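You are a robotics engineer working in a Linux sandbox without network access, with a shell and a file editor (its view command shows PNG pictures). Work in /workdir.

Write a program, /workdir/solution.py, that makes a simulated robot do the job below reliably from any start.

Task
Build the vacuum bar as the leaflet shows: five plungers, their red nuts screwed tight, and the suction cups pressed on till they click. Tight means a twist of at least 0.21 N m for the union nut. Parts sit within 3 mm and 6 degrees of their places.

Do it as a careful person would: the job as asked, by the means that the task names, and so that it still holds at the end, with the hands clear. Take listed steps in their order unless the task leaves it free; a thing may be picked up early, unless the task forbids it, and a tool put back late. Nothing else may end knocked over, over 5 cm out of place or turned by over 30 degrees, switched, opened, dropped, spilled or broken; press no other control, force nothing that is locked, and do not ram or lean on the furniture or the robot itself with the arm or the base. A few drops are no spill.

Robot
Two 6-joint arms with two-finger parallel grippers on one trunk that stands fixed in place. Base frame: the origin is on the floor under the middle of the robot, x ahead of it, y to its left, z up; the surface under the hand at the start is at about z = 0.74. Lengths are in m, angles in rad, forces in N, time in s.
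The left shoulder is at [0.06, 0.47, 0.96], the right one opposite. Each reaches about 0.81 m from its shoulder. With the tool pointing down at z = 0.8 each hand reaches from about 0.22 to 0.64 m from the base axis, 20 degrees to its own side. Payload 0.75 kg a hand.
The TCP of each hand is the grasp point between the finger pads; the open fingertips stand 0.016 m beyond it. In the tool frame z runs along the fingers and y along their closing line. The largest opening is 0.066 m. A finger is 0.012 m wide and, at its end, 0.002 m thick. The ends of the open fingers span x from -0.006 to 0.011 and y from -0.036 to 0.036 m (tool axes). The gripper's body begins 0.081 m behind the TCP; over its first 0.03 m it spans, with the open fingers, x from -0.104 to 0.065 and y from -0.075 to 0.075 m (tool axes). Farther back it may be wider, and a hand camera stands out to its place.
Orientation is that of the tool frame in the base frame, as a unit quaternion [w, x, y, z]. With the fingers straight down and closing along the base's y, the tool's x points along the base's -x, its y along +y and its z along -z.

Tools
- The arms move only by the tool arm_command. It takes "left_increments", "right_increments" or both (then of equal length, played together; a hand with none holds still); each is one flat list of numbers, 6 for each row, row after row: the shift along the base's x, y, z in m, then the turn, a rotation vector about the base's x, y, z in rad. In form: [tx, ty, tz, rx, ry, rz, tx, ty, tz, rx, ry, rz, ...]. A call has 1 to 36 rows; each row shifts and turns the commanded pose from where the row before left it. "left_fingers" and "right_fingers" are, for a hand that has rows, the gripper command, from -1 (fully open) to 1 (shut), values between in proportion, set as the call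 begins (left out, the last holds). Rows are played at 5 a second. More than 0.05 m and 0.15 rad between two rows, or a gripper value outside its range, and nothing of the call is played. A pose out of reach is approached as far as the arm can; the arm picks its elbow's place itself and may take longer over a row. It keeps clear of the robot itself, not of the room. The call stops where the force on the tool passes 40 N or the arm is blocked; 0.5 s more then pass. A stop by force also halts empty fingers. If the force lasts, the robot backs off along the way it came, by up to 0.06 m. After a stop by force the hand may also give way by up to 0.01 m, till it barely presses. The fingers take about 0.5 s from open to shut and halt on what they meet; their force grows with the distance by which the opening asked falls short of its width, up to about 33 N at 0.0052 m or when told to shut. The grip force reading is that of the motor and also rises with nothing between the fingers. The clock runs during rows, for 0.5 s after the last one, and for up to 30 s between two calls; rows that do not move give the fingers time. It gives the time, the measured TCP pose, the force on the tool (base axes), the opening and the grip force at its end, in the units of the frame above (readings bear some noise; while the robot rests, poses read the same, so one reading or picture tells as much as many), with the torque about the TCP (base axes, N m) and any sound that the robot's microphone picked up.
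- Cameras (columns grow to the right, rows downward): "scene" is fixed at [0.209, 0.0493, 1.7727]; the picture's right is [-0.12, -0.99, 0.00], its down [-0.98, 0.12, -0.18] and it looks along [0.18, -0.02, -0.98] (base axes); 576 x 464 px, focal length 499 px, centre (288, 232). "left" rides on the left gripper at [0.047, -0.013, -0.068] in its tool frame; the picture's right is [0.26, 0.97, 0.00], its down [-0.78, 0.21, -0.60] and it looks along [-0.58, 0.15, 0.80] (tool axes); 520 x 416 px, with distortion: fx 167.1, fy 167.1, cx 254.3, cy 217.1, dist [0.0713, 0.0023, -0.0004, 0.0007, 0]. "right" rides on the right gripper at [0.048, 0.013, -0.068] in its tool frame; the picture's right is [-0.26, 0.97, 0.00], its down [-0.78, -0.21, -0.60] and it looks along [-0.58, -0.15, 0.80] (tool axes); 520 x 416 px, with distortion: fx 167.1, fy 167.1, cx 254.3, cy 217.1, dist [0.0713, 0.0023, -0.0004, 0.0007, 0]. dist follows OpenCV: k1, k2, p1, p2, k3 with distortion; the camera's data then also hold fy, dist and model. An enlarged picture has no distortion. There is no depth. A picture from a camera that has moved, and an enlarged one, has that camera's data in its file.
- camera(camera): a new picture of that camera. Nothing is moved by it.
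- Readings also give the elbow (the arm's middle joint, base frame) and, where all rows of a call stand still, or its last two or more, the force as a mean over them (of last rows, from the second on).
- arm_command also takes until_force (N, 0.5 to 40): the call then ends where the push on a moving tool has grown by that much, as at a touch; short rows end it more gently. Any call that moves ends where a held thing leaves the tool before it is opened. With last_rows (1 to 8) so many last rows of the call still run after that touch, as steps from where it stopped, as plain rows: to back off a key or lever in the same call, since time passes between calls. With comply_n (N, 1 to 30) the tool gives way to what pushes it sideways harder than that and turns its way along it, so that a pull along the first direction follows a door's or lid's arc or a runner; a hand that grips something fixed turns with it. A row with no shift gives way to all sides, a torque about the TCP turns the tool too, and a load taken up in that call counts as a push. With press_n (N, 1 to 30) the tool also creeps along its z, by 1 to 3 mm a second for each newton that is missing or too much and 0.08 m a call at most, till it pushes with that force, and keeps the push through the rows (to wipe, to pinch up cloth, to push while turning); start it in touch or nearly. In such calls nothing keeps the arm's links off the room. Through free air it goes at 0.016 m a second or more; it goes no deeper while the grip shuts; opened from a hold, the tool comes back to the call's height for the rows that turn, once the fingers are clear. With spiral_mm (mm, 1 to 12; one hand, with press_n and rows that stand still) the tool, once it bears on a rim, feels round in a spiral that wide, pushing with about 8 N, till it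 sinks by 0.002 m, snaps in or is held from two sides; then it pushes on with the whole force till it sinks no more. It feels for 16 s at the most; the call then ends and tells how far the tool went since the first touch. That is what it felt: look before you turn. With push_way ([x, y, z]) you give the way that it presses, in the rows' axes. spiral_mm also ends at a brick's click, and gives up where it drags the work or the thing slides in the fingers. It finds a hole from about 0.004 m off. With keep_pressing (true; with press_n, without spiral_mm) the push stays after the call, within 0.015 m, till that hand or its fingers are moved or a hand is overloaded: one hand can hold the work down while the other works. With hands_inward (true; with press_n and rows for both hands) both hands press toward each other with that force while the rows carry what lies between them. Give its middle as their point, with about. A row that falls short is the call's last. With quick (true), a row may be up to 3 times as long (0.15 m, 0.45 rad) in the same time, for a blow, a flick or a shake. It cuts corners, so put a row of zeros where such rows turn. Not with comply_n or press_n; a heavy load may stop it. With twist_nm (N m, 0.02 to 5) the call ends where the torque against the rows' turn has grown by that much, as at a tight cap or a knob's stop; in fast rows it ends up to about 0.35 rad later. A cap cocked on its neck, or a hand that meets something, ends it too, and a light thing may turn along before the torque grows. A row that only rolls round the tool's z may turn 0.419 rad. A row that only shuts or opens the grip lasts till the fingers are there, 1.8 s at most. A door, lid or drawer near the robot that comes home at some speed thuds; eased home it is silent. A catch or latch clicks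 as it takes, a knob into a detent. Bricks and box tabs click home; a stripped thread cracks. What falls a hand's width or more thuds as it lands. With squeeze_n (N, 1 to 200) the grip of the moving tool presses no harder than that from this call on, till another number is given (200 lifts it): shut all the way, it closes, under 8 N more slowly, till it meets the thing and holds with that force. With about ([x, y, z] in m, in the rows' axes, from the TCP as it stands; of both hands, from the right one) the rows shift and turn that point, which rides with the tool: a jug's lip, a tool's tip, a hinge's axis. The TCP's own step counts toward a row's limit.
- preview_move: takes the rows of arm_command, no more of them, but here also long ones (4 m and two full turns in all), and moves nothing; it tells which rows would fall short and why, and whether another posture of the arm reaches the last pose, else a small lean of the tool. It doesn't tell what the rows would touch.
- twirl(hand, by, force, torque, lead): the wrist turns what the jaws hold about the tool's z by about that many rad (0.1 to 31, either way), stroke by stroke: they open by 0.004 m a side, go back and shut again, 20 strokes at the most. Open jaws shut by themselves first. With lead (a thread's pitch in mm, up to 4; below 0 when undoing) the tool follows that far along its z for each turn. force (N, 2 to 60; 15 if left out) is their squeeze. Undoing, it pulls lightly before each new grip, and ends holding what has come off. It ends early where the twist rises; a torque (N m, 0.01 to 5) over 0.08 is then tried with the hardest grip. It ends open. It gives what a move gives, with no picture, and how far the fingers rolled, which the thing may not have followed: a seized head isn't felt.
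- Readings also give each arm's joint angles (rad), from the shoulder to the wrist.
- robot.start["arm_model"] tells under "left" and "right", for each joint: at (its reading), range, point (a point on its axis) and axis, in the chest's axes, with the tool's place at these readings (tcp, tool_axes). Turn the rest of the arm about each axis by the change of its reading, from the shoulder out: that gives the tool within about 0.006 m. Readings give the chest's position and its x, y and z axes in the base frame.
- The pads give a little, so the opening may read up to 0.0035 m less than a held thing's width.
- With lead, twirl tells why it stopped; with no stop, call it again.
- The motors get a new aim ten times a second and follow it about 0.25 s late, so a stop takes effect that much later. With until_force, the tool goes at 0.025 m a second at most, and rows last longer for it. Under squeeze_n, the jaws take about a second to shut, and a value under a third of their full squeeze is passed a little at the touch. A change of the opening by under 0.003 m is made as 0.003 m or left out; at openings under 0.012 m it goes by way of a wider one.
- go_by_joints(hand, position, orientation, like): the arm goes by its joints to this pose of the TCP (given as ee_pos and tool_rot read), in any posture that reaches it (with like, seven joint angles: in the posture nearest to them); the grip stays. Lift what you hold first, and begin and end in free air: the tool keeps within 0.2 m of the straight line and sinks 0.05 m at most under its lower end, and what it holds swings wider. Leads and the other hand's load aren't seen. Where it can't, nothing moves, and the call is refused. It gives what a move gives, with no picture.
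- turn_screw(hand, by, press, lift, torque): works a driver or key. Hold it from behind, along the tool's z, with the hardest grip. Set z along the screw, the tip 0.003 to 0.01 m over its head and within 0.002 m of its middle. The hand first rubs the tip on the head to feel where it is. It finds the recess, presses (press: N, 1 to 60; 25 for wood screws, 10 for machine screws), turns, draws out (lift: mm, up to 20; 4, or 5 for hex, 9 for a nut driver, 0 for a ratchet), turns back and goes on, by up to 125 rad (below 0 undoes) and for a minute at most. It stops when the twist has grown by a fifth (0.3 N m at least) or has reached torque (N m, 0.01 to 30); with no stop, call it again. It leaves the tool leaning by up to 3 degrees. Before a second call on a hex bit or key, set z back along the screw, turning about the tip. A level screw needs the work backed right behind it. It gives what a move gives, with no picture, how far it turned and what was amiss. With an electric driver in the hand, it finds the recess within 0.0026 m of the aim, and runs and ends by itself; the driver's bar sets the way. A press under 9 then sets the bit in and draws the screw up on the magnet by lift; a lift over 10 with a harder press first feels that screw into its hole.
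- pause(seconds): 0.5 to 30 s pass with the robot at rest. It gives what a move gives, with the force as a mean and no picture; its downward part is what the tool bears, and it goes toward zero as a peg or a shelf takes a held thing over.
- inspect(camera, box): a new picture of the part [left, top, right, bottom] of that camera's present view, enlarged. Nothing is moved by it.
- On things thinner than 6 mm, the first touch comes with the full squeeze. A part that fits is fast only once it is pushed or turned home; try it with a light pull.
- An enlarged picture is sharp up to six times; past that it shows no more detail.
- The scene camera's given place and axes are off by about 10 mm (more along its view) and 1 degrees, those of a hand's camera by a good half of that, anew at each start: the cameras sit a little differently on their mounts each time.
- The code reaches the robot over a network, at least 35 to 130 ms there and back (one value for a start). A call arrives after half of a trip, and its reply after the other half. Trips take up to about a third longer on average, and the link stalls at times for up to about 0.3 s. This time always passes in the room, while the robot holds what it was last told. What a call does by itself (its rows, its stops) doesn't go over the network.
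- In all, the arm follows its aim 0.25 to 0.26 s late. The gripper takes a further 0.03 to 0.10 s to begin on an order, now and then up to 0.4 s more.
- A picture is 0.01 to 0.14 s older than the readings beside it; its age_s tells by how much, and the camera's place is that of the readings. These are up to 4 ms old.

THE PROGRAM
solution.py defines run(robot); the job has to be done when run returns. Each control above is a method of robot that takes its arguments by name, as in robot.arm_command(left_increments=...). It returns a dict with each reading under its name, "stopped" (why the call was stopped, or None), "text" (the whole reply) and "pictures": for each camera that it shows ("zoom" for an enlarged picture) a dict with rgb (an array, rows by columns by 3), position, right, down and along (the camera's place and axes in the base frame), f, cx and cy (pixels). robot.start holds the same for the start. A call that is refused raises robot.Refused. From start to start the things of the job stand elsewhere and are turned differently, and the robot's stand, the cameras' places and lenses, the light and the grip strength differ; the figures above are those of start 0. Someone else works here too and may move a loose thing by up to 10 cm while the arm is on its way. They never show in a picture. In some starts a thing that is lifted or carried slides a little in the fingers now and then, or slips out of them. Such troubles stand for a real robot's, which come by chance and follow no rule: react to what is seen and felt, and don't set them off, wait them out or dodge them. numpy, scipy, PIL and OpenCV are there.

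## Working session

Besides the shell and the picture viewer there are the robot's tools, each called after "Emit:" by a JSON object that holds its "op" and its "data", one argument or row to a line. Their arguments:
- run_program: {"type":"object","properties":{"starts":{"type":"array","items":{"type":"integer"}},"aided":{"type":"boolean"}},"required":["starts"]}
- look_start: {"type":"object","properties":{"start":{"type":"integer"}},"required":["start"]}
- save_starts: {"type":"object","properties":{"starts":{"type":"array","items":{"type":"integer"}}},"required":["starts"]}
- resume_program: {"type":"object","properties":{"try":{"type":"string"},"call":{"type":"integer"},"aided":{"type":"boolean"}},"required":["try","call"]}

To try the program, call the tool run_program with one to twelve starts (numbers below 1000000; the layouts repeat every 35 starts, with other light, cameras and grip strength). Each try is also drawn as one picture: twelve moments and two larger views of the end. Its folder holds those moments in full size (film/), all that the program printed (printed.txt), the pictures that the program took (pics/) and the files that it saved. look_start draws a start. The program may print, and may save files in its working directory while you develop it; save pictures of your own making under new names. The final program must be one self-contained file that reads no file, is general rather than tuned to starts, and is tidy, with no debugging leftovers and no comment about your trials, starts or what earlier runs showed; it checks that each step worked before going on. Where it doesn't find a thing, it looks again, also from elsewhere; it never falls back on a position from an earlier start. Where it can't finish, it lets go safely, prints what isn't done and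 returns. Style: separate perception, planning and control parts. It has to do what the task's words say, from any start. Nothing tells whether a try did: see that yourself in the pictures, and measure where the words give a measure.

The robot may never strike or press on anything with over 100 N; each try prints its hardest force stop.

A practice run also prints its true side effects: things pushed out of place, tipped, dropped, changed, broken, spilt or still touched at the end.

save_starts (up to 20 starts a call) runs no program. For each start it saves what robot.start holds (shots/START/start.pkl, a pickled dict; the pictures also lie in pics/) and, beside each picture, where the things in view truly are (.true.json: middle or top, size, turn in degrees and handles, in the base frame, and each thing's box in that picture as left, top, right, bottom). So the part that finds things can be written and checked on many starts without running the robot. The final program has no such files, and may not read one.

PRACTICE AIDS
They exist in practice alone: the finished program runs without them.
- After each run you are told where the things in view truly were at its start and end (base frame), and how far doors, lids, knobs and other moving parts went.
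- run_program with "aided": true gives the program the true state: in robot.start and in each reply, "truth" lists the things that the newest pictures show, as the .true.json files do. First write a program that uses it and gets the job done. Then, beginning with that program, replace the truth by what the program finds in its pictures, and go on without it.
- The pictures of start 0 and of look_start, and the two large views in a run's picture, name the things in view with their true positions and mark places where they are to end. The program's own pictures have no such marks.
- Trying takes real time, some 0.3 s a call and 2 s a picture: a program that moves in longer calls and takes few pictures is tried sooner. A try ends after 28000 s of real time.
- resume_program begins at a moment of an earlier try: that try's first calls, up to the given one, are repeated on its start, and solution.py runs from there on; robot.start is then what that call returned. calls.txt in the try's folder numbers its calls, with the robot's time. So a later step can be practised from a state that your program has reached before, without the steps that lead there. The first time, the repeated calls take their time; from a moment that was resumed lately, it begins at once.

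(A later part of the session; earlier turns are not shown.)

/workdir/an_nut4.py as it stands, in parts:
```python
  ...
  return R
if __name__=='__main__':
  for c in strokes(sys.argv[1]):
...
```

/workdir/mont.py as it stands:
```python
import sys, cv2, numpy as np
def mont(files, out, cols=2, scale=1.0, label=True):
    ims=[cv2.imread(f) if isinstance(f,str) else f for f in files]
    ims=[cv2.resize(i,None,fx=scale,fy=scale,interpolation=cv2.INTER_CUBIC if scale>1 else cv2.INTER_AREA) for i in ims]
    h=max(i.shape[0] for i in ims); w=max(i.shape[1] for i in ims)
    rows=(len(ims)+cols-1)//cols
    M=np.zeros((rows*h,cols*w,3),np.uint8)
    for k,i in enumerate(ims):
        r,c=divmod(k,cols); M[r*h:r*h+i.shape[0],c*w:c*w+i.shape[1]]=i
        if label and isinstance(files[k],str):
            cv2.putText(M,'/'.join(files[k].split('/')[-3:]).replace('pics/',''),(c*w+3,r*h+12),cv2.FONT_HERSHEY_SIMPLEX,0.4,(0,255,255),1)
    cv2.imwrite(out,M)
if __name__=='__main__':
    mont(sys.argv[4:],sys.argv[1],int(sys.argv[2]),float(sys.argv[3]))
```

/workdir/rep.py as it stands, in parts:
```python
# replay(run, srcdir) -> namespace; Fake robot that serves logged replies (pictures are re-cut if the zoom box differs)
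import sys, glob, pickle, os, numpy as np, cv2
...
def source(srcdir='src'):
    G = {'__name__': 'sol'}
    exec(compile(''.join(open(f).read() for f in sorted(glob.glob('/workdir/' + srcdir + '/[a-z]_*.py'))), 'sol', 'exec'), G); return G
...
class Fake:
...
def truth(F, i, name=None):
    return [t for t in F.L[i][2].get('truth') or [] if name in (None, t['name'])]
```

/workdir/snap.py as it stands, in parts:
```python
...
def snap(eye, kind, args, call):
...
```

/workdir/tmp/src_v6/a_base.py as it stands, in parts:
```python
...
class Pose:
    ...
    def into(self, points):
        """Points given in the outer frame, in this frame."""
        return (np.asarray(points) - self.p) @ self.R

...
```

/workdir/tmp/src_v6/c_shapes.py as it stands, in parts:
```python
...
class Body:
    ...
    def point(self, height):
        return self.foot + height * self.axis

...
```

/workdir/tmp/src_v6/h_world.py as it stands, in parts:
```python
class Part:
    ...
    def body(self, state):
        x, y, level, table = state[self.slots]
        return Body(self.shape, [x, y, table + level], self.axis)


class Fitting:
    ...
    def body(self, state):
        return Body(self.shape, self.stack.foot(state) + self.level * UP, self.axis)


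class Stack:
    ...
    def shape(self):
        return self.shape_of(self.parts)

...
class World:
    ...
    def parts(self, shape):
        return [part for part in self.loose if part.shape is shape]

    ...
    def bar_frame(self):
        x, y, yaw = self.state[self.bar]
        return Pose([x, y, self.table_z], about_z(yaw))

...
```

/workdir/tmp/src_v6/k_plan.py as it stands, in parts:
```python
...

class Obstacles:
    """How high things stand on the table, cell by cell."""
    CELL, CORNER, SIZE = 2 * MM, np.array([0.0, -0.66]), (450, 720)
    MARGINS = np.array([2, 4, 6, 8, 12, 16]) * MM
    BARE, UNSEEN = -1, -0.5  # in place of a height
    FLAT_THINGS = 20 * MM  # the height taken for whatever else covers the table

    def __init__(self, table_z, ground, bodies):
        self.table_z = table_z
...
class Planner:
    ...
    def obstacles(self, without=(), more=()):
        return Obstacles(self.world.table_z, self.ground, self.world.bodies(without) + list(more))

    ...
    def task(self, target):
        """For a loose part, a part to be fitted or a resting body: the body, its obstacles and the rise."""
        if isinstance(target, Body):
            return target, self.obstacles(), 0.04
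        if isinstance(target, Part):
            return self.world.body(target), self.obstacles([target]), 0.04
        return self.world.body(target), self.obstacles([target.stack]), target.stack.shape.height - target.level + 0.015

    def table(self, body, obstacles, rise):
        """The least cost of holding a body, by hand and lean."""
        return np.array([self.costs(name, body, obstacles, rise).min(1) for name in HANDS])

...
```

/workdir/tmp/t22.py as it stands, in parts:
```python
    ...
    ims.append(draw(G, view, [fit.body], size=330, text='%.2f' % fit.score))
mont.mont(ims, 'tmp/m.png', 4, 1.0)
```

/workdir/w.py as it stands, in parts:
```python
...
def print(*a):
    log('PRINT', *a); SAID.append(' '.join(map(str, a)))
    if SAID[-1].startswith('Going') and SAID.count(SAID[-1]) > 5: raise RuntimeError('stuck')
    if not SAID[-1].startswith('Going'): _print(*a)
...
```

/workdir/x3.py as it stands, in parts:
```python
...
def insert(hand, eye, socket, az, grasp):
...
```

Emit:
{"op": "run_program", "data": {
  "starts": [70,71,72,74,75,77,79,81,83,85,87,89],
  "aided": true
}}

```text
start 70: the program ran to its end; ended at 449 s after 382 calls; force stops 0; side effects: none; picture: runs/021_start70/film.png
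truly, at the start (base frame, m): vacuum bar middle [0.444, 0.015, 0.773], turned -87.0 degrees; spring plunger middle [0.3, 0.062, 0.769], turned -174.0 degrees; spring plunger middle [0.621, 0.224, 0.769], turned -70.0 degrees; spring plunger middle [0.38, 0.322, 0.769], turned 131.0 degrees; spring plunger middle [0.669, 0.233, 0.769], turned 10.0 degrees; spring plunger middle [0.349, 0.18, 0.769], turned 105.0 degrees; union nut middle [0.28, 0.189, 0.747], turned 119.0 degrees; suction cup middle [0.535, -0.317, 0.752], turned 138.0 degrees; union nut middle [0.371, -0.33, 0.747], turned 79.0 degrees; suction cup middle [0.289, -0.184, 0.752], turned -104.0 degrees; union nut middle [0.34, -0.065, 0.747], turned 23.0 degrees; suction cup middle [0.574, -0.185, 0.752], turned 173.0 degrees; union nut middle [0.313, -0.236, 0.747], turned 9.0 degrees; suction cup middle [0.571, 0.03, 0.752], turned -174.0 degrees; union nut middle [0.276, -0.333, 0.747], turned -157.0 degrees; suction cup middle [0.551, -0.102, 0.752], turned 20.0 degrees
truly, at the end (base frame, m): vacuum bar middle [0.444, 0.015, 0.773], turned -87.0 degrees; spring plunger middle [0.366, 0.06, 0.748], turned -57.0 degrees; spring plunger middle [0.672, 0.259, 0.748], turned -55.0 degrees; spring plunger middle [0.203, 0.275, 0.746], turned -112.0 degrees; spring plunger middle [0.642, 0.202, 0.748], turned -48.0 degrees; spring plunger middle [0.362, 0.123, 0.748], turned 63.0 degrees; union nut middle [0.28, 0.189, 0.747], turned 119.0 degrees; suction cup middle [0.535, -0.317, 0.752], turned 138.0 degrees; union nut middle [0.371, -0.33, 0.747], turned 79.0 degrees; suction cup middle [0.289, -0.184, 0.752], turned -104.0 degrees; union nut middle [0.341, -0.066, 0.747], turned 22.0 degrees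; suction cup middle [0.572, -0.187, 0.752], turned 174.0 degrees; union nut middle [0.314, -0.239, 0.747], turned 9.0 degrees; suction cup middle [0.571, 0.03, 0.752], turned -174.0 degrees; union nut middle [0.278, -0.332, 0.747], turned -156.0 degrees; suction cup middle [0.551, -0.103, 0.752], turned 20.0 degrees

start 71: the program ran to its end; ended at 465 s after 409 calls; force stops 0; side effects: none; picture: runs/021_start71/film.png
truly, at the start (base frame, m): vacuum bar middle [0.438, -0.072, 0.773], turned -90.0 degrees; spring plunger middle [0.362, 0.074, 0.769], turned 17.0 degrees; spring plunger middle [0.496, 0.149, 0.769], turned -79.0 degrees; spring plunger middle [0.358, 0.267, 0.769], turned -77.0 degrees; spring plunger middle [0.435, 0.144, 0.769], turned -29.0 degrees; spring plunger middle [0.263, 0.126, 0.769], turned -37.0 degrees; union nut middle [0.525, 0.081, 0.747], turned -108.0 degrees; suction cup middle [0.562, -0.093, 0.752], turned 68.0 degrees; union nut middle [0.331, -0.063, 0.747], turned -70.0 degrees; suction cup middle [0.344, -0.346, 0.752], turned -139.0 degrees; union nut middle [0.474, -0.365, 0.747], turned -95.0 degrees; suction cup middle [0.338, -0.132, 0.752], turned -128.0 degrees; union nut middle [0.546, -0.18, 0.747], turned -156.0 degrees; suction cup middle [0.271, -0.218, 0.752], turned 64.0 degrees; union nut middle [0.414, -0.338, 0.747], turned 103.0 degrees; suction cup middle [0.539, 0.002, 0.752], turned -91.0 degrees
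truly, at the end (base frame, m): vacuum bar middle [0.438, -0.072, 0.773], turned -90.0 degrees; spring plunger middle [0.377, 0.077, 0.757], turned -31.0 degrees; spring plunger middle [0.496, 0.148, 0.769], turned -78.0 degrees; spring plunger middle [0.417, 0.256, 0.748], turned -27.0 degrees; spring plunger middle [0.434, 0.141, 0.769], turned -29.0 degrees; spring plunger middle [0.281, 0.147, 0.748], turned -29.0 degrees; union nut middle [0.584, 0.047, 0.747], turned -110.0 degrees; suction cup middle [0.564, -0.096, 0.752], turned 69.0 degrees; union nut middle [0.333, -0.061, 0.747], turned -70.0 degrees; suction cup middle [0.344, -0.346, 0.752], turned -139.0 degrees; union nut middle [0.474, -0.365, 0.747], turned -95.0 degrees; suction cup middle [0.338, -0.132, 0.752], turned -129.0 degrees; union nut middle [0.552, -0.174, 0.747], turned -150.0 degrees; suction cup middle [0.271, -0.218, 0.752], turned 64.0 degrees; union nut middle [0.414, -0.338, 0.747], turned 103.0 degrees; suction cup middle [0.538, 0.002, 0.752], turned -92.0 degrees

start 72: the program ran to its end; ended at 411 s after 335 calls; force stops 0; side effects: none; picture: runs/021_start72/film.png
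truly, at the start (base frame, m): vacuum bar middle [0.515, -0.079, 0.773], turned -84.0 degrees; spring plunger middle [0.419, 0.011, 0.769], turned 26.0 degrees; spring plunger middle [0.424, -0.028, 0.769], turned -96.0 degrees; spring plunger middle [0.327, 0.128, 0.769], turned 114.0 degrees; spring plunger middle [0.602, 0.208, 0.769], turned 23.0 degrees; spring plunger middle [0.473, 0.265, 0.769], turned 65.0 degrees; union nut middle [0.416, 0.275, 0.747], turned -153.0 degrees; suction cup middle [0.366, -0.344, 0.752], turned 137.0 degrees; union nut middle [0.332, -0.25, 0.747], turned 54.0 degrees; suction cup middle [0.507, -0.401, 0.752], turned 141.0 degrees; union nut middle [0.27, -0.138, 0.747], turned 60.0 degrees; suction cup middle [0.271, -0.331, 0.752], turned 8.0 degrees; union nut middle [0.277, 0.032, 0.747], turned -25.0 degrees; suction cup middle [0.353, -0.115, 0.752], turned 30.0 degrees; union nut middle [0.653, -0.327, 0.747], turned -103.0 degrees; suction cup middle [0.303, -0.414, 0.752], turned -82.0 degrees
truly, at the end (base frame, m): vacuum bar middle [0.515, -0.079, 0.773], turned -84.0 degrees; spring plunger middle [0.452, -0.015, 0.748], turned 50.0 degrees; spring plunger middle [0.452, -0.062, 0.748], turned -143.0 degrees; spring plunger middle [0.33, 0.127, 0.769], turned 113.0 degrees; spring plunger middle [0.607, 0.157, 0.748], turned 6.0 degrees; spring plunger middle [0.538, 0.266, 0.748], turned -38.0 degrees; union nut middle [0.414, 0.274, 0.747], turned -153.0 degrees; suction cup middle [0.368, -0.342, 0.752], turned 137.0 degrees; union nut middle [0.333, -0.251, 0.747], turned 53.0 degrees; suction cup middle [0.504, -0.4, 0.752], turned 141.0 degrees; union nut middle [0.27, -0.138, 0.747], turned 60.0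 degrees; suction cup middle [0.271, -0.331, 0.752], turned 8.0 degrees; union nut middle [0.277, 0.032, 0.747], turned -25.0 degrees; suction cup middle [0.355, -0.118, 0.752], turned 31.0 degrees; union nut middle [0.653, -0.328, 0.747], turned -103.0 degrees; suction cup middle [0.303, -0.414, 0.752], turned -82.0 degrees

start 74: the program ran to its end; ended at 394 s after 302 calls; force stops 0; side effects: none; picture: runs/021_start74/film.png
truly, at the start (base frame, m): vacuum bar middle [0.488, -0.022, 0.773], turned -90.0 degrees; spring plunger middle [0.406, -0.003, 0.769], turned 136.0 degrees; spring plunger middle [0.304, 0.105, 0.769], turned 0.0 degrees; spring plunger middle [0.318, 0.033, 0.769], turned -178.0 degrees; spring plunger middle [0.351, -0.075, 0.769], turned 41.0 degrees; spring plunger middle [0.608, 0.108, 0.769], turned 75.0 degrees; union nut middle [0.329, 0.329, 0.747], turned 60.0 degrees; suction cup middle [0.601, -0.159, 0.752], turned 6.0 degrees; union nut middle [0.618, 0.028, 0.747], turned 32.0 degrees; suction cup middle [0.309, -0.255, 0.752], turned 72.0 degrees; union nut middle [0.595, -0.108, 0.747], turned -80.0 degrees; suction cup middle [0.551, -0.244, 0.752], turned -144.0 degrees; union nut middle [0.386, 0.124, 0.747], turned -48.0 degrees; suction cup middle [0.305, -0.193, 0.752], turned -157.0 degrees; union nut middle [0.37, -0.129, 0.747], turned -101.0 degrees; suction cup middle [0.465, -0.321, 0.752], turned 169.0 degrees
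truly, at the end (base frame, m): vacuum bar middle [0.488, -0.022, 0.773], turned -90.0 degrees; spring plunger middle [0.405, -0.004, 0.769], turned 136.0 degrees; spring plunger middle [0.305, 0.106, 0.769], turned 0.0 degrees; spring plunger middle [0.272, 0.004, 0.748], turned 113.0 degrees; spring plunger middle [0.351, -0.074, 0.769], turned 41.0 degrees; spring plunger middle [0.608, 0.108, 0.769], turned 75.0 degrees; union nut middle [0.329, 0.329, 0.747], turned 60.0 degrees; suction cup middle [0.604, -0.159, 0.752], turned 7.0 degrees; union nut middle [0.618, 0.028, 0.747], turned 32.0 degrees; suction cup middle [0.308, -0.255, 0.752], turned 72.0 degrees; union nut middle [0.597, -0.109, 0.747], turned -79.0 degrees; suction cup middle [0.55, -0.242, 0.752], turned -143.0 degrees; union nut middle [0.386, 0.124, 0.747], turned -47.0 degrees; suction cup middle [0.305, -0.193, 0.752], turned -157.0 degrees; union nut middle [0.37, -0.129, 0.747], turned -101.0 degrees; suction cup middle [0.465, -0.321, 0.752], turned 169.0 degrees

start 75: the program ran to its end; ended at 447 s after 339 calls; force stops 0; side effects: none; picture: runs/021_start75/film.png
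truly, at the start (base frame, m): vacuum bar middle [0.499, 0.082, 0.773], turned -91.0 degrees; spring plunger middle [0.324, 0.203, 0.769], turned 14.0 degrees; spring plunger middle [0.644, 0.182, 0.769], turned 132.0 degrees; spring plunger middle [0.54, 0.401, 0.769], turned -173.0 degrees; spring plunger middle [0.675, 0.247, 0.769], turned -128.0 degrees; spring plunger middle [0.581, -0.03, 0.769], turned -58.0 degrees; union nut middle [0.637, 0.122, 0.747], turned -172.0 degrees; suction cup middle [0.313, 0.031, 0.752], turned 6.0 degrees; union nut middle [0.412, 0.097, 0.747], turned -85.0 degrees; suction cup middle [0.564, -0.172, 0.752], turned -104.0 degrees; union nut middle [0.433, -0.161, 0.747], turned -64.0 degrees; suction cup middle [0.628, -0.141, 0.752], turned -10.0 degrees; union nut middle [0.404, 0.219, 0.747], turned -146.0 degrees; suction cup middle [0.545, -0.243, 0.752], turned -27.0 degrees; union nut middle [0.638, -0.071, 0.747], turned -73.0 degrees; suction cup middle [0.599, -0.232, 0.752], turned -12.0 degrees
truly, at the end (base frame, m): vacuum bar middle [0.499, 0.082, 0.773], turned -91.0 degrees; spring plunger middle [0.323, 0.204, 0.769], turned 14.0 degrees; spring plunger middle [0.656, 0.14, 0.748], turned -152.0 degrees; spring plunger middle [0.573, 0.45, 0.748], turned 140.0 degrees; spring plunger middle [0.675, 0.247, 0.769], turned -128.0 degrees; spring plunger middle [0.631, -0.016, 0.748], turned -76.0 degrees; union nut middle [0.636, 0.122, 0.747], turned -172.0 degrees; suction cup middle [0.313, 0.031, 0.752], turned 6.0 degrees; union nut middle [0.412, 0.097, 0.747], turned -85.0 degrees; suction cup middle [0.563, -0.172, 0.752], turned -104.0 degrees; union nut middle [0.433, -0.161, 0.747], turned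 -64.0 degrees; suction cup middle [0.627, -0.141, 0.752], turned -9.0 degrees; union nut middle [0.404, 0.218, 0.747], turned -147.0 degrees; suction cup middle [0.545, -0.243, 0.752], turned -27.0 degrees; union nut middle [0.638, -0.071, 0.747], turned -72.0 degrees; suction cup middle [0.627, -0.263, 0.753], turned 104.0 degrees

start 77: the program ran to its end; ended at 443 s after 322 calls; force stops 0; side effects: none; picture: runs/021_start77/film.png
truly, at the start (base frame, m): vacuum bar middle [0.418, 0.117, 0.773], turned -85.0 degrees; spring plunger middle [0.306, 0.049, 0.769], turned -127.0 degrees; spring plunger middle [0.585, 0.241, 0.769], turned -102.0 degrees; spring plunger middle [0.546, 0.205, 0.769], turned -176.0 degrees; spring plunger middle [0.571, 0.117, 0.769], turned 96.0 degrees; spring plunger middle [0.565, 0.43, 0.769], turned -26.0 degrees; union nut middle [0.253, 0.202, 0.747], turned 108.0 degrees; suction cup middle [0.339, -0.203, 0.752], turned -131.0 degrees; union nut middle [0.279, 0.131, 0.747], turned 7.0 degrees; suction cup middle [0.437, -0.175, 0.752], turned -58.0 degrees; union nut middle [0.275, -0.009, 0.747], turned 22.0 degrees; suction cup middle [0.534, 0.045, 0.752], turned -58.0 degrees; union nut middle [0.521, 0.138, 0.747], turned 154.0 degrees; suction cup middle [0.495, -0.144, 0.752], turned -40.0 degrees; union nut middle [0.257, -0.218, 0.747], turned -120.0 degrees; suction cup middle [0.614, -0.223, 0.752], turned 133.0 degrees
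truly, at the end (base frame, m): vacuum bar middle [0.418, 0.117, 0.773], turned -85.0 degrees; spring plunger middle [0.305, 0.05, 0.769], turned -128.0 degrees; spring plunger middle [0.584, 0.193, 0.748], turned 153.0 degrees; spring plunger middle [0.506, 0.171, 0.748], turned -21.0 degrees; spring plunger middle [0.566, 0.12, 0.769], turned 96.0 degrees; spring plunger middle [0.611, 0.43, 0.748], turned -101.0 degrees; union nut middle [0.253, 0.202, 0.747], turned 108.0 degrees; suction cup middle [0.339, -0.203, 0.752], turned -131.0 degrees; union nut middle [0.279, 0.131, 0.747], turned 7.0 degrees; suction cup middle [0.437, -0.175, 0.752], turned -58.0 degrees; union nut middle [0.263, 0.004, 0.747], turned 55.0 degrees; suction cup middle [0.533, 0.046, 0.752], turned -58.0 degrees; union nut middle [0.519, 0.139, 0.747], turned 154.0 degrees; suction cup middle [0.495, -0.146, 0.752], turned -39.0 degrees; union nut middle [0.258, -0.217, 0.747], turned -121.0 degrees; suction cup middle [0.612, -0.224, 0.752], turned 131.0 degrees

start 79: the program ran to its end; ended at 524 s after 432 calls; force stops 0; side effects: none; picture: runs/021_start79/film.png
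truly, at the start (base frame, m): vacuum bar middle [0.529, 0.101, 0.773], turned 103.0 degrees; spring plunger middle [0.624, 0.384, 0.769], turned 72.0 degrees; spring plunger middle [0.36, -0.036, 0.769], turned -135.0 degrees; spring plunger middle [0.383, 0.452, 0.769], turned -130.0 degrees; spring plunger middle [0.393, 0.285, 0.769], turned -178.0 degrees; spring plunger middle [0.53, 0.413, 0.769], turned 153.0 degrees; union nut middle [0.384, 0.238, 0.747], turned -145.0 degrees; suction cup middle [0.572, -0.155, 0.752], turned 8.0 degrees; union nut middle [0.327, 0.431, 0.747], turned -30.0 degrees; suction cup middle [0.308, 0.025, 0.752], turned -131.0 degrees; union nut middle [0.31, 0.26, 0.747], turned -72.0 degrees; suction cup middle [0.336, -0.129, 0.752], turned -14.0 degrees; union nut middle [0.332, 0.159, 0.747], turned -12.0 degrees; suction cup middle [0.323, -0.219, 0.752], turned 139.0 degrees; union nut middle [0.499, -0.152, 0.747], turned 160.0 degrees; suction cup middle [0.521, -0.223, 0.752], turned -53.0 degrees
truly, at the end (base frame, m): vacuum bar middle [0.529, 0.101, 0.773], turned 103.0 degrees; spring plunger middle [0.398, -0.063, 0.748], turned -122.0 degrees; spring plunger middle [0.333, 0.472, 0.748], turned 101.0 degrees; spring plunger middle [0.345, 0.271, 0.748], turned 89.0 degrees; spring plunger middle [0.515, 0.387, 0.759], turned -106.0 degrees; union nut middle [0.385, 0.238, 0.747], turned -145.0 degrees; suction cup middle [0.571, -0.156, 0.752], turned 8.0 degrees; union nut middle [0.325, 0.429, 0.747], turned -27.0 degrees; union nut middle [0.302, 0.258, 0.747], turned -73.0 degrees; suction cup middle [0.336, -0.129, 0.752], turned -14.0 degrees; suction cup middle [0.323, -0.22, 0.752], turned 140.0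 degrees; union nut middle [0.499, -0.152, 0.747], turned 160.0 degrees; suction cup middle [0.521, -0.224, 0.752], turned -52.0 degrees; plunger holder middle [0.468, 0.353, 0.748], turned -90.0 degrees

start 81: the program ran to its end; ended at 452 s after 365 calls; force stops 0; side effects: vb plunger2 on the floor; picture: runs/021_start81/film.png
truly, at the start (base frame, m): vacuum bar middle [0.467, 0.058, 0.773], turned 87.0 degrees; spring plunger middle [0.377, 0.226, 0.769], turned 136.0 degrees; spring plunger middle [0.606, 0.219, 0.769], turned -64.0 degrees; spring plunger middle [0.292, 0.064, 0.769], turned 92.0 degrees; spring plunger middle [0.692, 0.243, 0.769], turned -31.0 degrees; spring plunger middle [0.661, 0.343, 0.769], turned 85.0 degrees; union nut middle [0.622, 0.117, 0.747], turned -73.0 degrees; suction cup middle [0.287, -0.267, 0.752], turned 28.0 degrees; union nut middle [0.609, -0.041, 0.747], turned 5.0 degrees; suction cup middle [0.326, -0.176, 0.752], turned 95.0 degrees; union nut middle [0.366, 0.161, 0.747], turned 94.0 degrees; suction cup middle [0.535, -0.263, 0.752], turned -60.0 degrees; union nut middle [0.596, -0.128, 0.747], turned 53.0 degrees; suction cup middle [0.317, -0.003, 0.752], turned 180.0 degrees; union nut middle [0.584, 0.047, 0.747], turned -153.0 degrees; suction cup middle [0.454, -0.263, 0.752], turned -76.0 degrees
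truly, at the end (base frame, m): vacuum bar middle [0.467, 0.058, 0.773], turned 87.0 degrees; spring plunger middle [0.33, 0.249, 0.748], turned -87.0 degrees; spring plunger middle [0.576, 0.253, 0.748], turned -158.0 degrees; spring plunger middle [0.662, 0.203, 0.748], turned 173.0 degrees; spring plunger middle [0.659, 0.342, 0.769], turned 86.0 degrees; union nut middle [0.535, 0.117, 0.754], turned -78.0 degrees; suction cup middle [0.289, -0.265, 0.752], turned 27.0 degrees; union nut middle [0.61, -0.042, 0.747], turned 4.0 degrees; suction cup middle [0.328, -0.176, 0.752], turned 95.0 degrees; union nut middle [0.366, 0.161, 0.747], turned 94.0 degrees; suction cup middle [0.534, -0.265, 0.752], turned -60.0 degrees; union nut middle [0.596, -0.128, 0.747], turned 53.0 degrees; suction cup middle [0.317, -0.003, 0.752], turned 180.0 degrees; union nut middle [0.588, 0.045, 0.747], turned -154.0 degrees; suction cup middle [0.454, -0.263, 0.752], turned -76.0 degrees; plunger holder middle [0.468, 0.303, 0.748], turned -90.0 degrees

start 83: the program ran to its end; ended at 538 s after 415 calls; force stops 0; side effects: none; picture: runs/021_start83/film.png
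truly, at the start (base frame, m): vacuum bar middle [0.515, 0.118, 0.773], turned -90.0 degrees; spring plunger middle [0.501, 0.342, 0.769], turned -104.0 degrees; spring plunger middle [0.331, 0.169, 0.769], turned -73.0 degrees; spring plunger middle [0.423, 0.316, 0.769], turned 85.0 degrees; spring plunger middle [0.344, 0.47, 0.769], turned -149.0 degrees; spring plunger middle [0.412, 0.465, 0.769], turned 17.0 degrees; union nut middle [0.386, 0.175, 0.747], turned 103.0 degrees; suction cup middle [0.436, 0.176, 0.752], turned 169.0 degrees; union nut middle [0.352, 0.269, 0.747], turned 14.0 degrees; suction cup middle [0.696, -0.194, 0.752], turned -118.0 degrees; union nut middle [0.605, 0.208, 0.747], turned 5.0 degrees; suction cup middle [0.614, 0.113, 0.752], turned -41.0 degrees; union nut middle [0.506, -0.11, 0.747], turned -30.0 degrees; suction cup middle [0.33, -0.024, 0.752], turned 11.0 degrees; union nut middle [0.656, -0.124, 0.747], turned 171.0 degrees; suction cup middle [0.404, -0.089, 0.752], turned 34.0 degrees
truly, at the end (base frame, m): vacuum bar middle [0.515, 0.118, 0.773], turned -90.0 degrees; spring plunger middle [0.674, 0.366, 0.748], turned -128.0 degrees; spring plunger middle [0.328, 0.227, 0.748], turned 29.0 degrees; spring plunger middle [0.41, 0.274, 0.748], turned -169.0 degrees; spring plunger middle [0.331, 0.539, 0.748], turned 113.0 degrees; spring plunger middle [0.371, 0.46, 0.748], turned 127.0 degrees; union nut middle [0.386, 0.175, 0.747], turned 103.0 degrees; suction cup middle [0.437, 0.175, 0.752], turned 169.0 degrees; union nut middle [0.352, 0.269, 0.747], turned 14.0 degrees; suction cup middle [0.696, -0.195, 0.752], turned -117.0 degrees; union nut middle [0.608, 0.208, 0.747], turned 6.0 degrees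; suction cup middle [0.61, 0.115, 0.752], turned -42.0 degrees; union nut middle [0.506, -0.112, 0.747], turned -30.0 degrees; suction cup middle [0.33, -0.024, 0.752], turned 11.0 degrees; union nut middle [0.658, -0.125, 0.747], turned 170.0 degrees; suction cup middle [0.404, -0.089, 0.752], turned 34.0 degrees

start 85: the program ran to its end; ended at 444 s after 354 calls; force stops 0; side effects: vb cup1 on the floor; picture: runs/021_start85/film.png
truly, at the start (base frame, m): vacuum bar middle [0.463, 0.019, 0.773], turned -90.0 degrees; spring plunger middle [0.324, 0.167, 0.769], turned 166.0 degrees; spring plunger middle [0.549, 0.09, 0.769], turned 4.0 degrees; spring plunger middle [0.374, 0.006, 0.769], turned -36.0 degrees; spring plunger middle [0.302, 0.259, 0.769], turned 12.0 degrees; spring plunger middle [0.664, 0.158, 0.769], turned 83.0 degrees; union nut middle [0.315, 0.006, 0.747], turned -172.0 degrees; suction cup middle [0.498, -0.298, 0.752], turned -114.0 degrees; union nut middle [0.579, -0.209, 0.747], turned 62.0 degrees; suction cup middle [0.303, -0.114, 0.752], turned 30.0 degrees; union nut middle [0.366, -0.222, 0.747], turned 120.0 degrees; suction cup middle [0.416, -0.306, 0.752], turned 53.0 degrees; union nut middle [0.371, 0.122, 0.747], turned 99.0 degrees; suction cup middle [0.637, -0.187, 0.752], turned 165.0 degrees; union nut middle [0.554, 0.021, 0.747], turned -30.0 degrees; suction cup middle [0.69, -0.315, 0.752], turned -134.0 degrees
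truly, at the end (base frame, m): vacuum bar middle [0.463, 0.019, 0.773], turned -90.0 degrees; spring plunger middle [0.271, 0.127, 0.748], turned 124.0 degrees; spring plunger middle [0.501, 0.072, 0.748], turned -84.0 degrees; spring plunger middle [0.35, -0.064, 0.748], turned -89.0 degrees; spring plunger middle [0.279, 0.211, 0.748], turned -31.0 degrees; spring plunger middle [0.644, 0.101, 0.748], turned 42.0 degrees; union nut middle [0.309, 0.007, 0.747], turned 179.0 degrees; suction cup middle [0.498, -0.3, 0.752], turned -114.0 degrees; union nut middle [0.597, -0.235, 0.747], turned -5.0 degrees; union nut middle [0.366, -0.222, 0.747], turned 120.0 degrees; suction cup middle [0.416, -0.306, 0.752], turned 53.0 degrees; union nut middle [0.371, 0.122, 0.747], turned 98.0 degrees; suction cup middle [0.636, -0.184, 0.752], turned 166.0 degrees; union nut middle [0.553, 0.022, 0.747], turned -30.0 degrees; suction cup middle [0.69, -0.315, 0.752], turned -134.0 degrees; plunger holder middle [0.468, 0.253, 0.748], turned -90.0 degrees

start 87: the program ran to its end; ended at 488 s after 371 calls; force stops 0; side effects: none; picture: runs/021_start87/film.png
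truly, at the start (base frame, m): vacuum bar middle [0.438, -0.072, 0.773], turned -90.0 degrees; spring plunger middle [0.282, -0.032, 0.769], turned -137.0 degrees; spring plunger middle [0.57, -0.05, 0.769], turned 178.0 degrees; spring plunger middle [0.309, 0.272, 0.769], turned 168.0 degrees; spring plunger middle [0.418, 0.143, 0.769], turned -121.0 degrees; spring plunger middle [0.619, 0.076, 0.769], turned -16.0 degrees; union nut middle [0.257, -0.235, 0.747], turned -78.0 degrees; suction cup middle [0.386, -0.349, 0.752], turned -43.0 degrees; union nut middle [0.245, -0.128, 0.747], turned 101.0 degrees; suction cup middle [0.343, -0.099, 0.752], turned -159.0 degrees; union nut middle [0.335, 0.103, 0.747], turned 90.0 degrees; suction cup middle [0.518, -0.013, 0.752], turned -80.0 degrees; union nut middle [0.601, -0.169, 0.747], turned 8.0 degrees; suction cup middle [0.532, -0.256, 0.752], turned -167.0 degrees; union nut middle [0.585, -0.352, 0.747], turned 100.0 degrees; suction cup middle [0.358, -0.154, 0.752], turned 162.0 degrees
truly, at the end (base frame, m): vacuum bar middle [0.438, -0.072, 0.773], turned -90.0 degrees; spring plunger middle [0.271, -0.085, 0.748], turned 161.0 degrees; spring plunger middle [0.566, -0.047, 0.769], turned 177.0 degrees; spring plunger middle [0.311, 0.25, 0.754], turned -179.0 degrees; spring plunger middle [0.418, 0.143, 0.769], turned -121.0 degrees; spring plunger middle [0.623, 0.027, 0.748], turned -137.0 degrees; union nut middle [0.257, -0.235, 0.747], turned -78.0 degrees; suction cup middle [0.386, -0.349, 0.752], turned -43.0 degrees; union nut middle [0.247, -0.127, 0.747], turned 102.0 degrees; suction cup middle [0.344, -0.099, 0.752], turned -159.0 degrees; union nut middle [0.334, 0.103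, 0.747], turned 90.0 degrees; suction cup middle [0.517, -0.012, 0.752], turned -79.0 degrees; union nut middle [0.6, -0.169, 0.747], turned 7.0 degrees; suction cup middle [0.532, -0.256, 0.752], turned -167.0 degrees; union nut middle [0.585, -0.352, 0.747], turned 100.0 degrees; suction cup middle [0.357, -0.154, 0.752], turned 162.0 degrees

start 89: the program ran to its end; ended at 392 s after 328 calls; force stops 0; side effects: none; picture: runs/021_start89/film.png
truly, at the start (base frame, m): vacuum bar middle [0.542, 0.133, 0.773], turned -97.0 degrees; spring plunger middle [0.352, 0.084, 0.769], turned -46.0 degrees; spring plunger middle [0.293, 0.25, 0.769], turned 0.0 degrees; spring plunger middle [0.335, 0.479, 0.769], turned 71.0 degrees; spring plunger middle [0.38, 0.328, 0.769], turned 85.0 degrees; spring plunger middle [0.648, 0.296, 0.769], turned -134.0 degrees; union nut middle [0.281, 0.117, 0.747], turned 89.0 degrees; suction cup middle [0.407, -0.17, 0.752], turned -154.0 degrees; union nut middle [0.325, 0.298, 0.747], turned 144.0 degrees; suction cup middle [0.327, 0.032, 0.752], turned 142.0 degrees; union nut middle [0.407, 0.145, 0.747], turned -175.0 degrees; suction cup middle [0.31, -0.086, 0.752], turned 109.0 degrees; union nut middle [0.428, 0.271, 0.747], turned 85.0 degrees; suction cup middle [0.317, -0.215, 0.752], turned -22.0 degrees; union nut middle [0.364, -0.072, 0.747], turned 64.0 degrees; suction cup middle [0.55, -0.111, 0.752], turned 80.0 degrees
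truly, at the end (base frame, m): vacuum bar middle [0.542, 0.133, 0.773], turned -97.0 degrees; spring plunger middle [0.371, 0.148, 0.748], turned 63.0 degrees; spring plunger middle [0.351, 0.253, 0.748], turned -40.0 degrees; spring plunger middle [0.322, 0.519, 0.748], turned 8.0 degrees; spring plunger middle [0.324, 0.322, 0.748], turned 78.0 degrees; spring plunger middle [0.646, 0.296, 0.769], turned -134.0 degrees; union nut middle [0.281, 0.117, 0.747], turned 89.0 degrees; suction cup middle [0.407, -0.17, 0.752], turned -154.0 degrees; union nut middle [0.324, 0.299, 0.747], turned 144.0 degrees; suction cup middle [0.327, 0.032, 0.752], turned 142.0 degrees; union nut middle [0.407, 0.145, 0.747], turned -175.0 degrees; suction cup middle [0.311, -0.086, 0.752], turned 110.0 degrees; union nut middle [0.425, 0.273, 0.747], turned 84.0 degrees; suction cup middle [0.317, -0.216, 0.752], turned -22.0 degrees; union nut middle [0.363, -0.072, 0.747], turned 64.0 degrees; suction cup middle [0.55, -0.111, 0.752], turned 80.0 degrees
```

```bash
cd /workdir; for r in runs/021_*; do echo "${r#runs/021_}: $(grep -c DROPPING $r/out.txt) drops; looked: $(grep LOOKED $r/out.txt | awk '{printf "%s%s ", substr($3,1,1), $4}') $(grep -h 'MISHAP\|CRASH\|SKIP' $r/out.txt | grep -v 'test drop' | cut -c1-70 | tr '\n' ';')"; done
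```

```text
start70: 11 drops; looked: p1 p0 p1 p1 p1 n0 n0 n0 c0 c0 c0  
start71: 10 drops; looked: p0 p0 p0 p1 p1 n0 n0 n0 c0 c0 c0  [192] MISHAP a nut isn't where it was;
start72: 11 drops; looked: p0 p0 p1 p0 p0 n0 n0 n0 c0 c0 c0  
start74: 10 drops; looked: p0 p0 p0 p0 p0 n0 n0 c0 c0 c0  [170] SKIP;
start75: 11 drops; looked: p0 p0 p0 p0 p0 n0 n0 n0 c0 c0 c0  
start77: 11 drops; looked: p0 p0 p0 p0 p0 n0 n0 n0 c0 c0 c0  
start79: 11 drops; looked: p0 p1 p1 p1 p1 n0 n0 n0 c0 c0 c0  
start81: 11 drops; looked: p0 p0 p0 p1 p1 n0 n0 n0 c0 c0 c0  
start83: 11 drops; looked: p1 p1 p0 p0 p0 n0 n0 n0 c0 c0 c0  
start85: 11 drops; looked: p1 p1 p1 p1 p2 n0 n0 n0 c0 c1 c1  
start87: 11 drops; looked: p0 p0 p0 p0 p1 n0 n0 n0 c0 c0 c0  
start89: 11 drops; looked: p0 p0 p0 p0 p0 n0 n0 n0 c0 c0 c0  
```

```bash
cd /workdir && cat ck.py; cat > tmp/t24.py <<'EOF'
# end state of the fall experiment: known parts vs. truth, and whether the planner can take them
from rep import *
import builtins, time
def load(run, srcdir='src'):
    G = source(srcdir); builtins.SOL = G; F = Fake(run)
    path = sorted(glob.glob(f'runs/{run}/state_*.pkl'), key=lambda p: int(p.split('_')[-1][:-4]))[-1]
    class U(pickle.Unpickler):
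        def persistent_load(s, k): return F if k == 'robot' else F.Refused if k == 'Refused' else {x.name: x for x in (*G['ORDER'], G['SOCKET'])}[k]
    return G, F, U(open(path, 'rb')).load()[1]
if __name__ == '__main__':
  for run in sys.argv[1:]:
    G, F, job = load(run); w, P = job.world, job.planner
    T = [t for i in range(len(F.L) - 1, len(F.L) - 60, -1) if F.L[i][2].get('pictures') for t in truth(F, i)]
    U = []
    for t in T:
        if not any(u['name'] == t['name'] and np.linalg.norm(np.subtract(u['centre'], t['centre'])) < .012 for u in U): U.append(t)
    out = []
    for t in U:
        s = [s for s in G['ORDER'] if s.name == t['name'].split()[-1]]
        if not s: continue
        s = s[0]; near = [p for p in w.parts(s) if np.linalg.norm((w.body(p).point(s.height / 2) - t['centre'])[:2]) < .02]
        rel = w.bar_frame().into(t['centre'])[:2] * 1000
        if not near: out.append('UNKNOWN %s %s tilt %s barrel %s' % (s.name, t['centre'], t.get('tilt'), rel)); continue
        b = w.body(near[0]); cost = P.table(*P.task(near[0])).min()
        if abs(np.arccos(b.axis[2]) / G['DEG'] - t.get('tilt', 0)) > 5 or cost > 20: out.append('%s %s tilt %s (est %.0f) barrel %s cost %.0f' % (s.name, t['centre'], t.get('tilt'), np.arccos(b.axis[2]) / G['DEG'], rel, cost))
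    print(run, ''.join(p.shape.name[0] for p in w.loose), *['\n    ' + o for o in out])
EOF
./py tmp/t24.py $(ls runs | grep ^021_)
```

```text
from rep import *
import builtins
def ck(run, call, srcdir='tmp/src_v4'):
    G = source(srcdir); builtins.SOL = G
    class U(pickle.Unpickler):
        def persistent_load(s, k): return None if k == 'robot' else {x.name: x for x in (*G['ORDER'], G['SOCKET'])}[k]
    return G, U(open(f'/workdir/runs/{run}/state_{call}.pkl', 'rb')).load()[1]
def heightmap(ob, marks=()):
    h = ob.heights; im = cv2.applyColorMap(np.uint8(np.clip(h / .15, 0, 1) * 255), cv2.COLORMAP_JET); im[h < 0] = 255
    return im[::-1, ::-1].copy()
021_start70 ncncppppnnnccc 
    plunger [0.672, 0.259, 0.748] tilt 96 (est 96) barrel [ 234.6 -234.7] cost 76 
    UNKNOWN plunger [0.203, 0.275, 0.746] tilt 90 barrel [271.9 233.1] 
    plunger [0.642, 0.202, 0.748] tilt 96 (est 96) barrel [ 179.  -202.1] cost inf
021_start71 cnncppppnnnccc 
    UNKNOWN plunger [0.377, 0.077, 0.757] tilt 65 barrel [145.8  63.1]
021_start72 nnccpppppnnnccc 
    plunger [0.452, -0.015, 0.748] tilt 96 (est 96) barrel [70.1 61.9] cost 47 
    plunger [0.607, 0.157, 0.748] tilt 96 (est 96) barrel [ 224.5 -110.6] cost inf
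021_start74 nnnccpppppnnccc 
    plunger [0.272, 0.004, 0.748] tilt 96 (est 96) barrel [ 24.5 210.7] cost inf 
    nut [0.618, 0.028, 0.747] tilt 0 (est 0) barrel [  48.2 -135.3] cost 128
021_start75 nccnpppppnnnccc 
    plunger [0.656, 0.14, 0.748] tilt 96 (est 96) barrel [  55.6 -158.2] cost inf 
    plunger [0.631, -0.016, 0.748] tilt 96 (est 96) barrel [-100.5 -134. ] cost inf
021_start77 nccnpppppnnnccc 
    plunger [0.506, 0.171, 0.748] tilt 96 (est 96) barrel [ 50.8 -88.4] cost inf
021_start79 nccnppppnnnccc 
    UNKNOWN plunger [0.515, 0.387, 0.759] tilt 60 barrel [278.5 -49.3]
021_start81 nnccppppnnnccc 
    plunger [0.576, 0.253, 0.748] tilt 96 (est 96) barrel [208.5 -98.4] cost inf 
    plunger [0.662, 0.203, 0.748] tilt 96 (est 96) barrel [ 163.5 -187.1] cost inf 
    UNKNOWN plunger [0.164, 0.092, 0.008] tilt 96 barrel [ 23.9 303.6]
021_start83 nnccpppppnnnccc
021_start85 nccnppppnnncc 
    plunger [0.271, 0.127, 0.748] tilt 96 (est 96) barrel [109.4 187.4] cost inf 
    UNKNOWN plunger [0.501, 0.072, 0.748] tilt 96 barrel [ 54.5 -42.6] 
    UNKNOWN cup [-0.676, -1.003, 0.013] tilt 81 barrel [-1021.2  1133.7]
021_start87 cncnppppnnnccc 
    UNKNOWN plunger [0.311, 0.25, 0.754] tilt 72 barrel [321.1 121.5] 
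    plunger [0.623, 0.027, 0.748] tilt 96 (est 96) barrel [  98.4 -190.8] cost inf
021_start89 nnccpppppnnnccc 
    plunger [0.371, 0.148, 0.748] tilt 96 (est 96) barrel [ -4.9 170.3] cost inf 
    plunger [0.324, 0.322, 0.748] tilt 96 (est 96) barrel [162.1 238. ] cost inf
```

```bash
cd /workdir && cat > tmp/t25.py <<'EOF'
sys_path=__import__('sys').path.insert(0,'tmp')
from t24 import *
import mont
ims = []
for run in sys.argv[1:]:
    G, F, job = load(run); w, P = job.world, job.planner; O = G['Obstacles']
    ob = P.obstacles(); h = ob.heights
    im = cv2.applyColorMap(np.uint8(np.clip(h / .08, 0, 1) * 255), cv2.COLORMAP_JET); im[h == -1] = 255; im[h == -.5] = 200
    for t in [t for i in range(len(F.L)) if F.L[i][2].get('pictures') for t in truth(F, i, 'plunger holder')][-1:]:
        print(run, t); a = np.radians(t['yaw']); u = np.array([np.cos(a), np.sin(a)]); v = np.array([-u[1], u[0]]); s = np.array(t['size'][:2]) / 2
        c = (np.array([t['centre'][:2] + i * s[0] * u + j * s[1] * v for i, j in ((1, 1), (1, -1), (-1, -1), (-1, 1))]) - O.CORNER) / O.CELL
        cv2.polylines(im, [np.int32(np.round(c[:, ::-1]))], True, (255, 0, 255), 1)
    im = im[75:400, 110:650][::-1, ::-1].copy(); cv2.putText(im, run[4:], (2, 14), 0, .5, (0, 0, 0)); ims.append(im)
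mont.mont(ims, 'tmp/m.png', 3, 1.0)
EOF
./py tmp/t25.py 021_start74 021_start89 021_start85 021_start79 021_start81 021_start83
```

```text
021_start89 {'name': 'plunger holder', 'centre': [0.468, 0.403, 0.748], 'size': [0.05, 0.25, 0.017], 'yaw': -90.0, 'tilt': 0, 'foot_top_z': [0.74, 0.757]}
021_start85 {'name': 'plunger holder', 'centre': [0.468, 0.253, 0.748], 'size': [0.05, 0.25, 0.017], 'yaw': -90.0, 'tilt': 0, 'foot_top_z': [0.74, 0.757]}
021_start79 {'name': 'plunger holder', 'centre': [0.468, 0.353, 0.748], 'size': [0.05, 0.25, 0.017], 'yaw': -90.0, 'tilt': 0, 'foot_top_z': [0.74, 0.757]}
021_start81 {'name': 'plunger holder', 'centre': [0.468, 0.303, 0.748], 'size': [0.05, 0.25, 0.017], 'yaw': -90.0, 'tilt': 0, 'foot_top_z': [0.74, 0.757]}
021_start83 {'name': 'plunger holder', 'centre': [0.468, 0.403, 0.748], 'size': [0.05, 0.25, 0.017], 'yaw': -90.0, 'tilt': 0, 'foot_top_z': [0.74, 0.757]}
```

View /workdir/tmp/m.png

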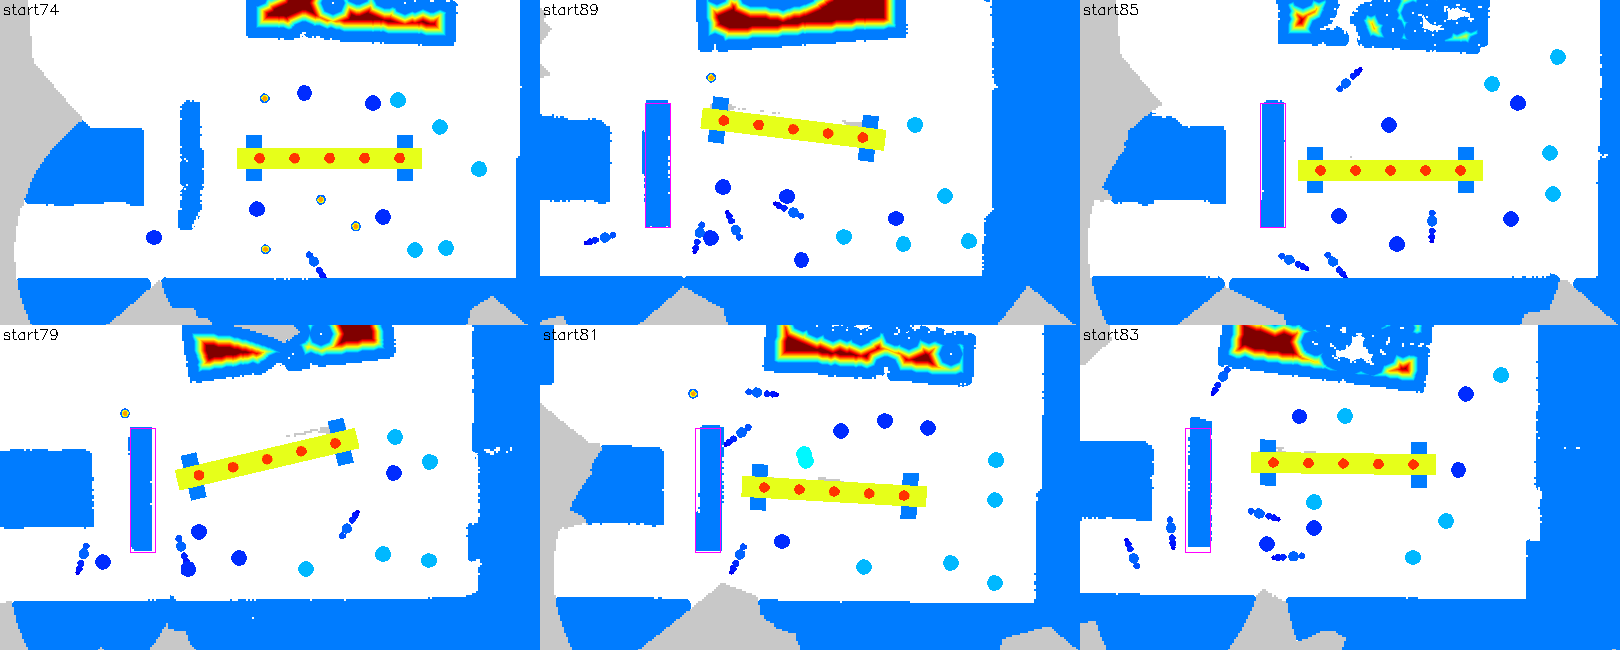

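```bash
cd /workdir && cp -r src tmp/src_v6b && cat tmp/t21.py; cat > tmp/t26.py <<'EOF'
# replay a 021 run, keeping a snapshot of every scan
from rep import *
from snap import snap
for run in sys.argv[1:]:
    G = source('tmp/src_v6b'); F = Fake(run); G['print'] = lambda *a: None; G['log'] = lambda *a: None; G['checkpoint'] = lambda *a: None; G['guarded'] = lambda f: f; G['_step'] = G['Job'].step
    exec(open('x_fall.py').read(), G)
    OUT = []; Eye = G['Eye']
    def wrap(kind):
        f = getattr(Eye, kind)
        def g(self, *a, **k):
            d = snap(self, kind, a, F.i); n = F.i; d['pic'] = n + 1
            OUT.append(d); r = f(self, *a, **k); d['result'] = r; d['pic'] = n + 1 if F.i > n else n; return r
        setattr(Eye, kind, g)
    for kind in ('sight', 'scan'): wrap(kind)
    try: G['run'](F)
    except Stop: pass
    pickle.dump(OUT, open(f'tmp/snap_{run}.pkl', 'wb')); print(run, F.i, len(F.L), len(OUT), flush=True)
EOF
(./py tmp/t26.py 021_start85 021_start71 > tmp/o1.txt 2>&1 &) ; ./py tmp/t26.py 021_start79 021_start87; cat tmp/o1.txt
```

```text
# crops of a true place in the wide scans after a call, with leads
from rep import *
from snap import *
import mont
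G = source('src'); run, first = sys.argv[1], int(sys.argv[2]); P = np.array(list(map(float, sys.argv[3:6])))
F = Fake(run); S = [d for d in pickle.load(open(f'tmp/snap_{run}.pkl', 'rb')) if d['kind'] == 'scan' and d['call'] > first]
ims = []
for d in S:
    R = Serve(F); job, k, _ = revive(G, R, d); R.i = d['pic']; view = k.eye.wide(); cam = k.hand.camera
    c = cam.into(P); px = view.project(c)
    if c[2] < 0.02 or not view.contains(px, 10) or np.linalg.norm(c) > 0.4: continue
    leads = [(s.name, p) for s, p in G['find_leads'](view, cam, job.world.table_z) if np.linalg.norm((p - P)[:2]) < 0.05]
    r = 0.055 * view.f / c[2]; s = 100 / r; M = np.array([[-s, 0, 100 + s * px[0]], [0, -s, 100 + s * px[1]]])
    im = cv2.warpAffine(view.rgb[..., ::-1].copy(), M, (200, 200), flags=cv2.INTER_CUBIC)
    cv2.putText(im, '%d %s d%.2f %s' % (d['pic'], d['hand'][0], np.linalg.norm(c), ''.join(n[0] for n, _ in leads)), (2, 12), 0, .45, (0, 255, 255), 1); ims.append(im)
mont.mont(ims[:18], 'tmp/m.png', 6, 1.0); print(len(ims))
021_start79 432 433 91
021_start87 371 372 76
021_start85 354 355 73
021_start71 409 410 73
```

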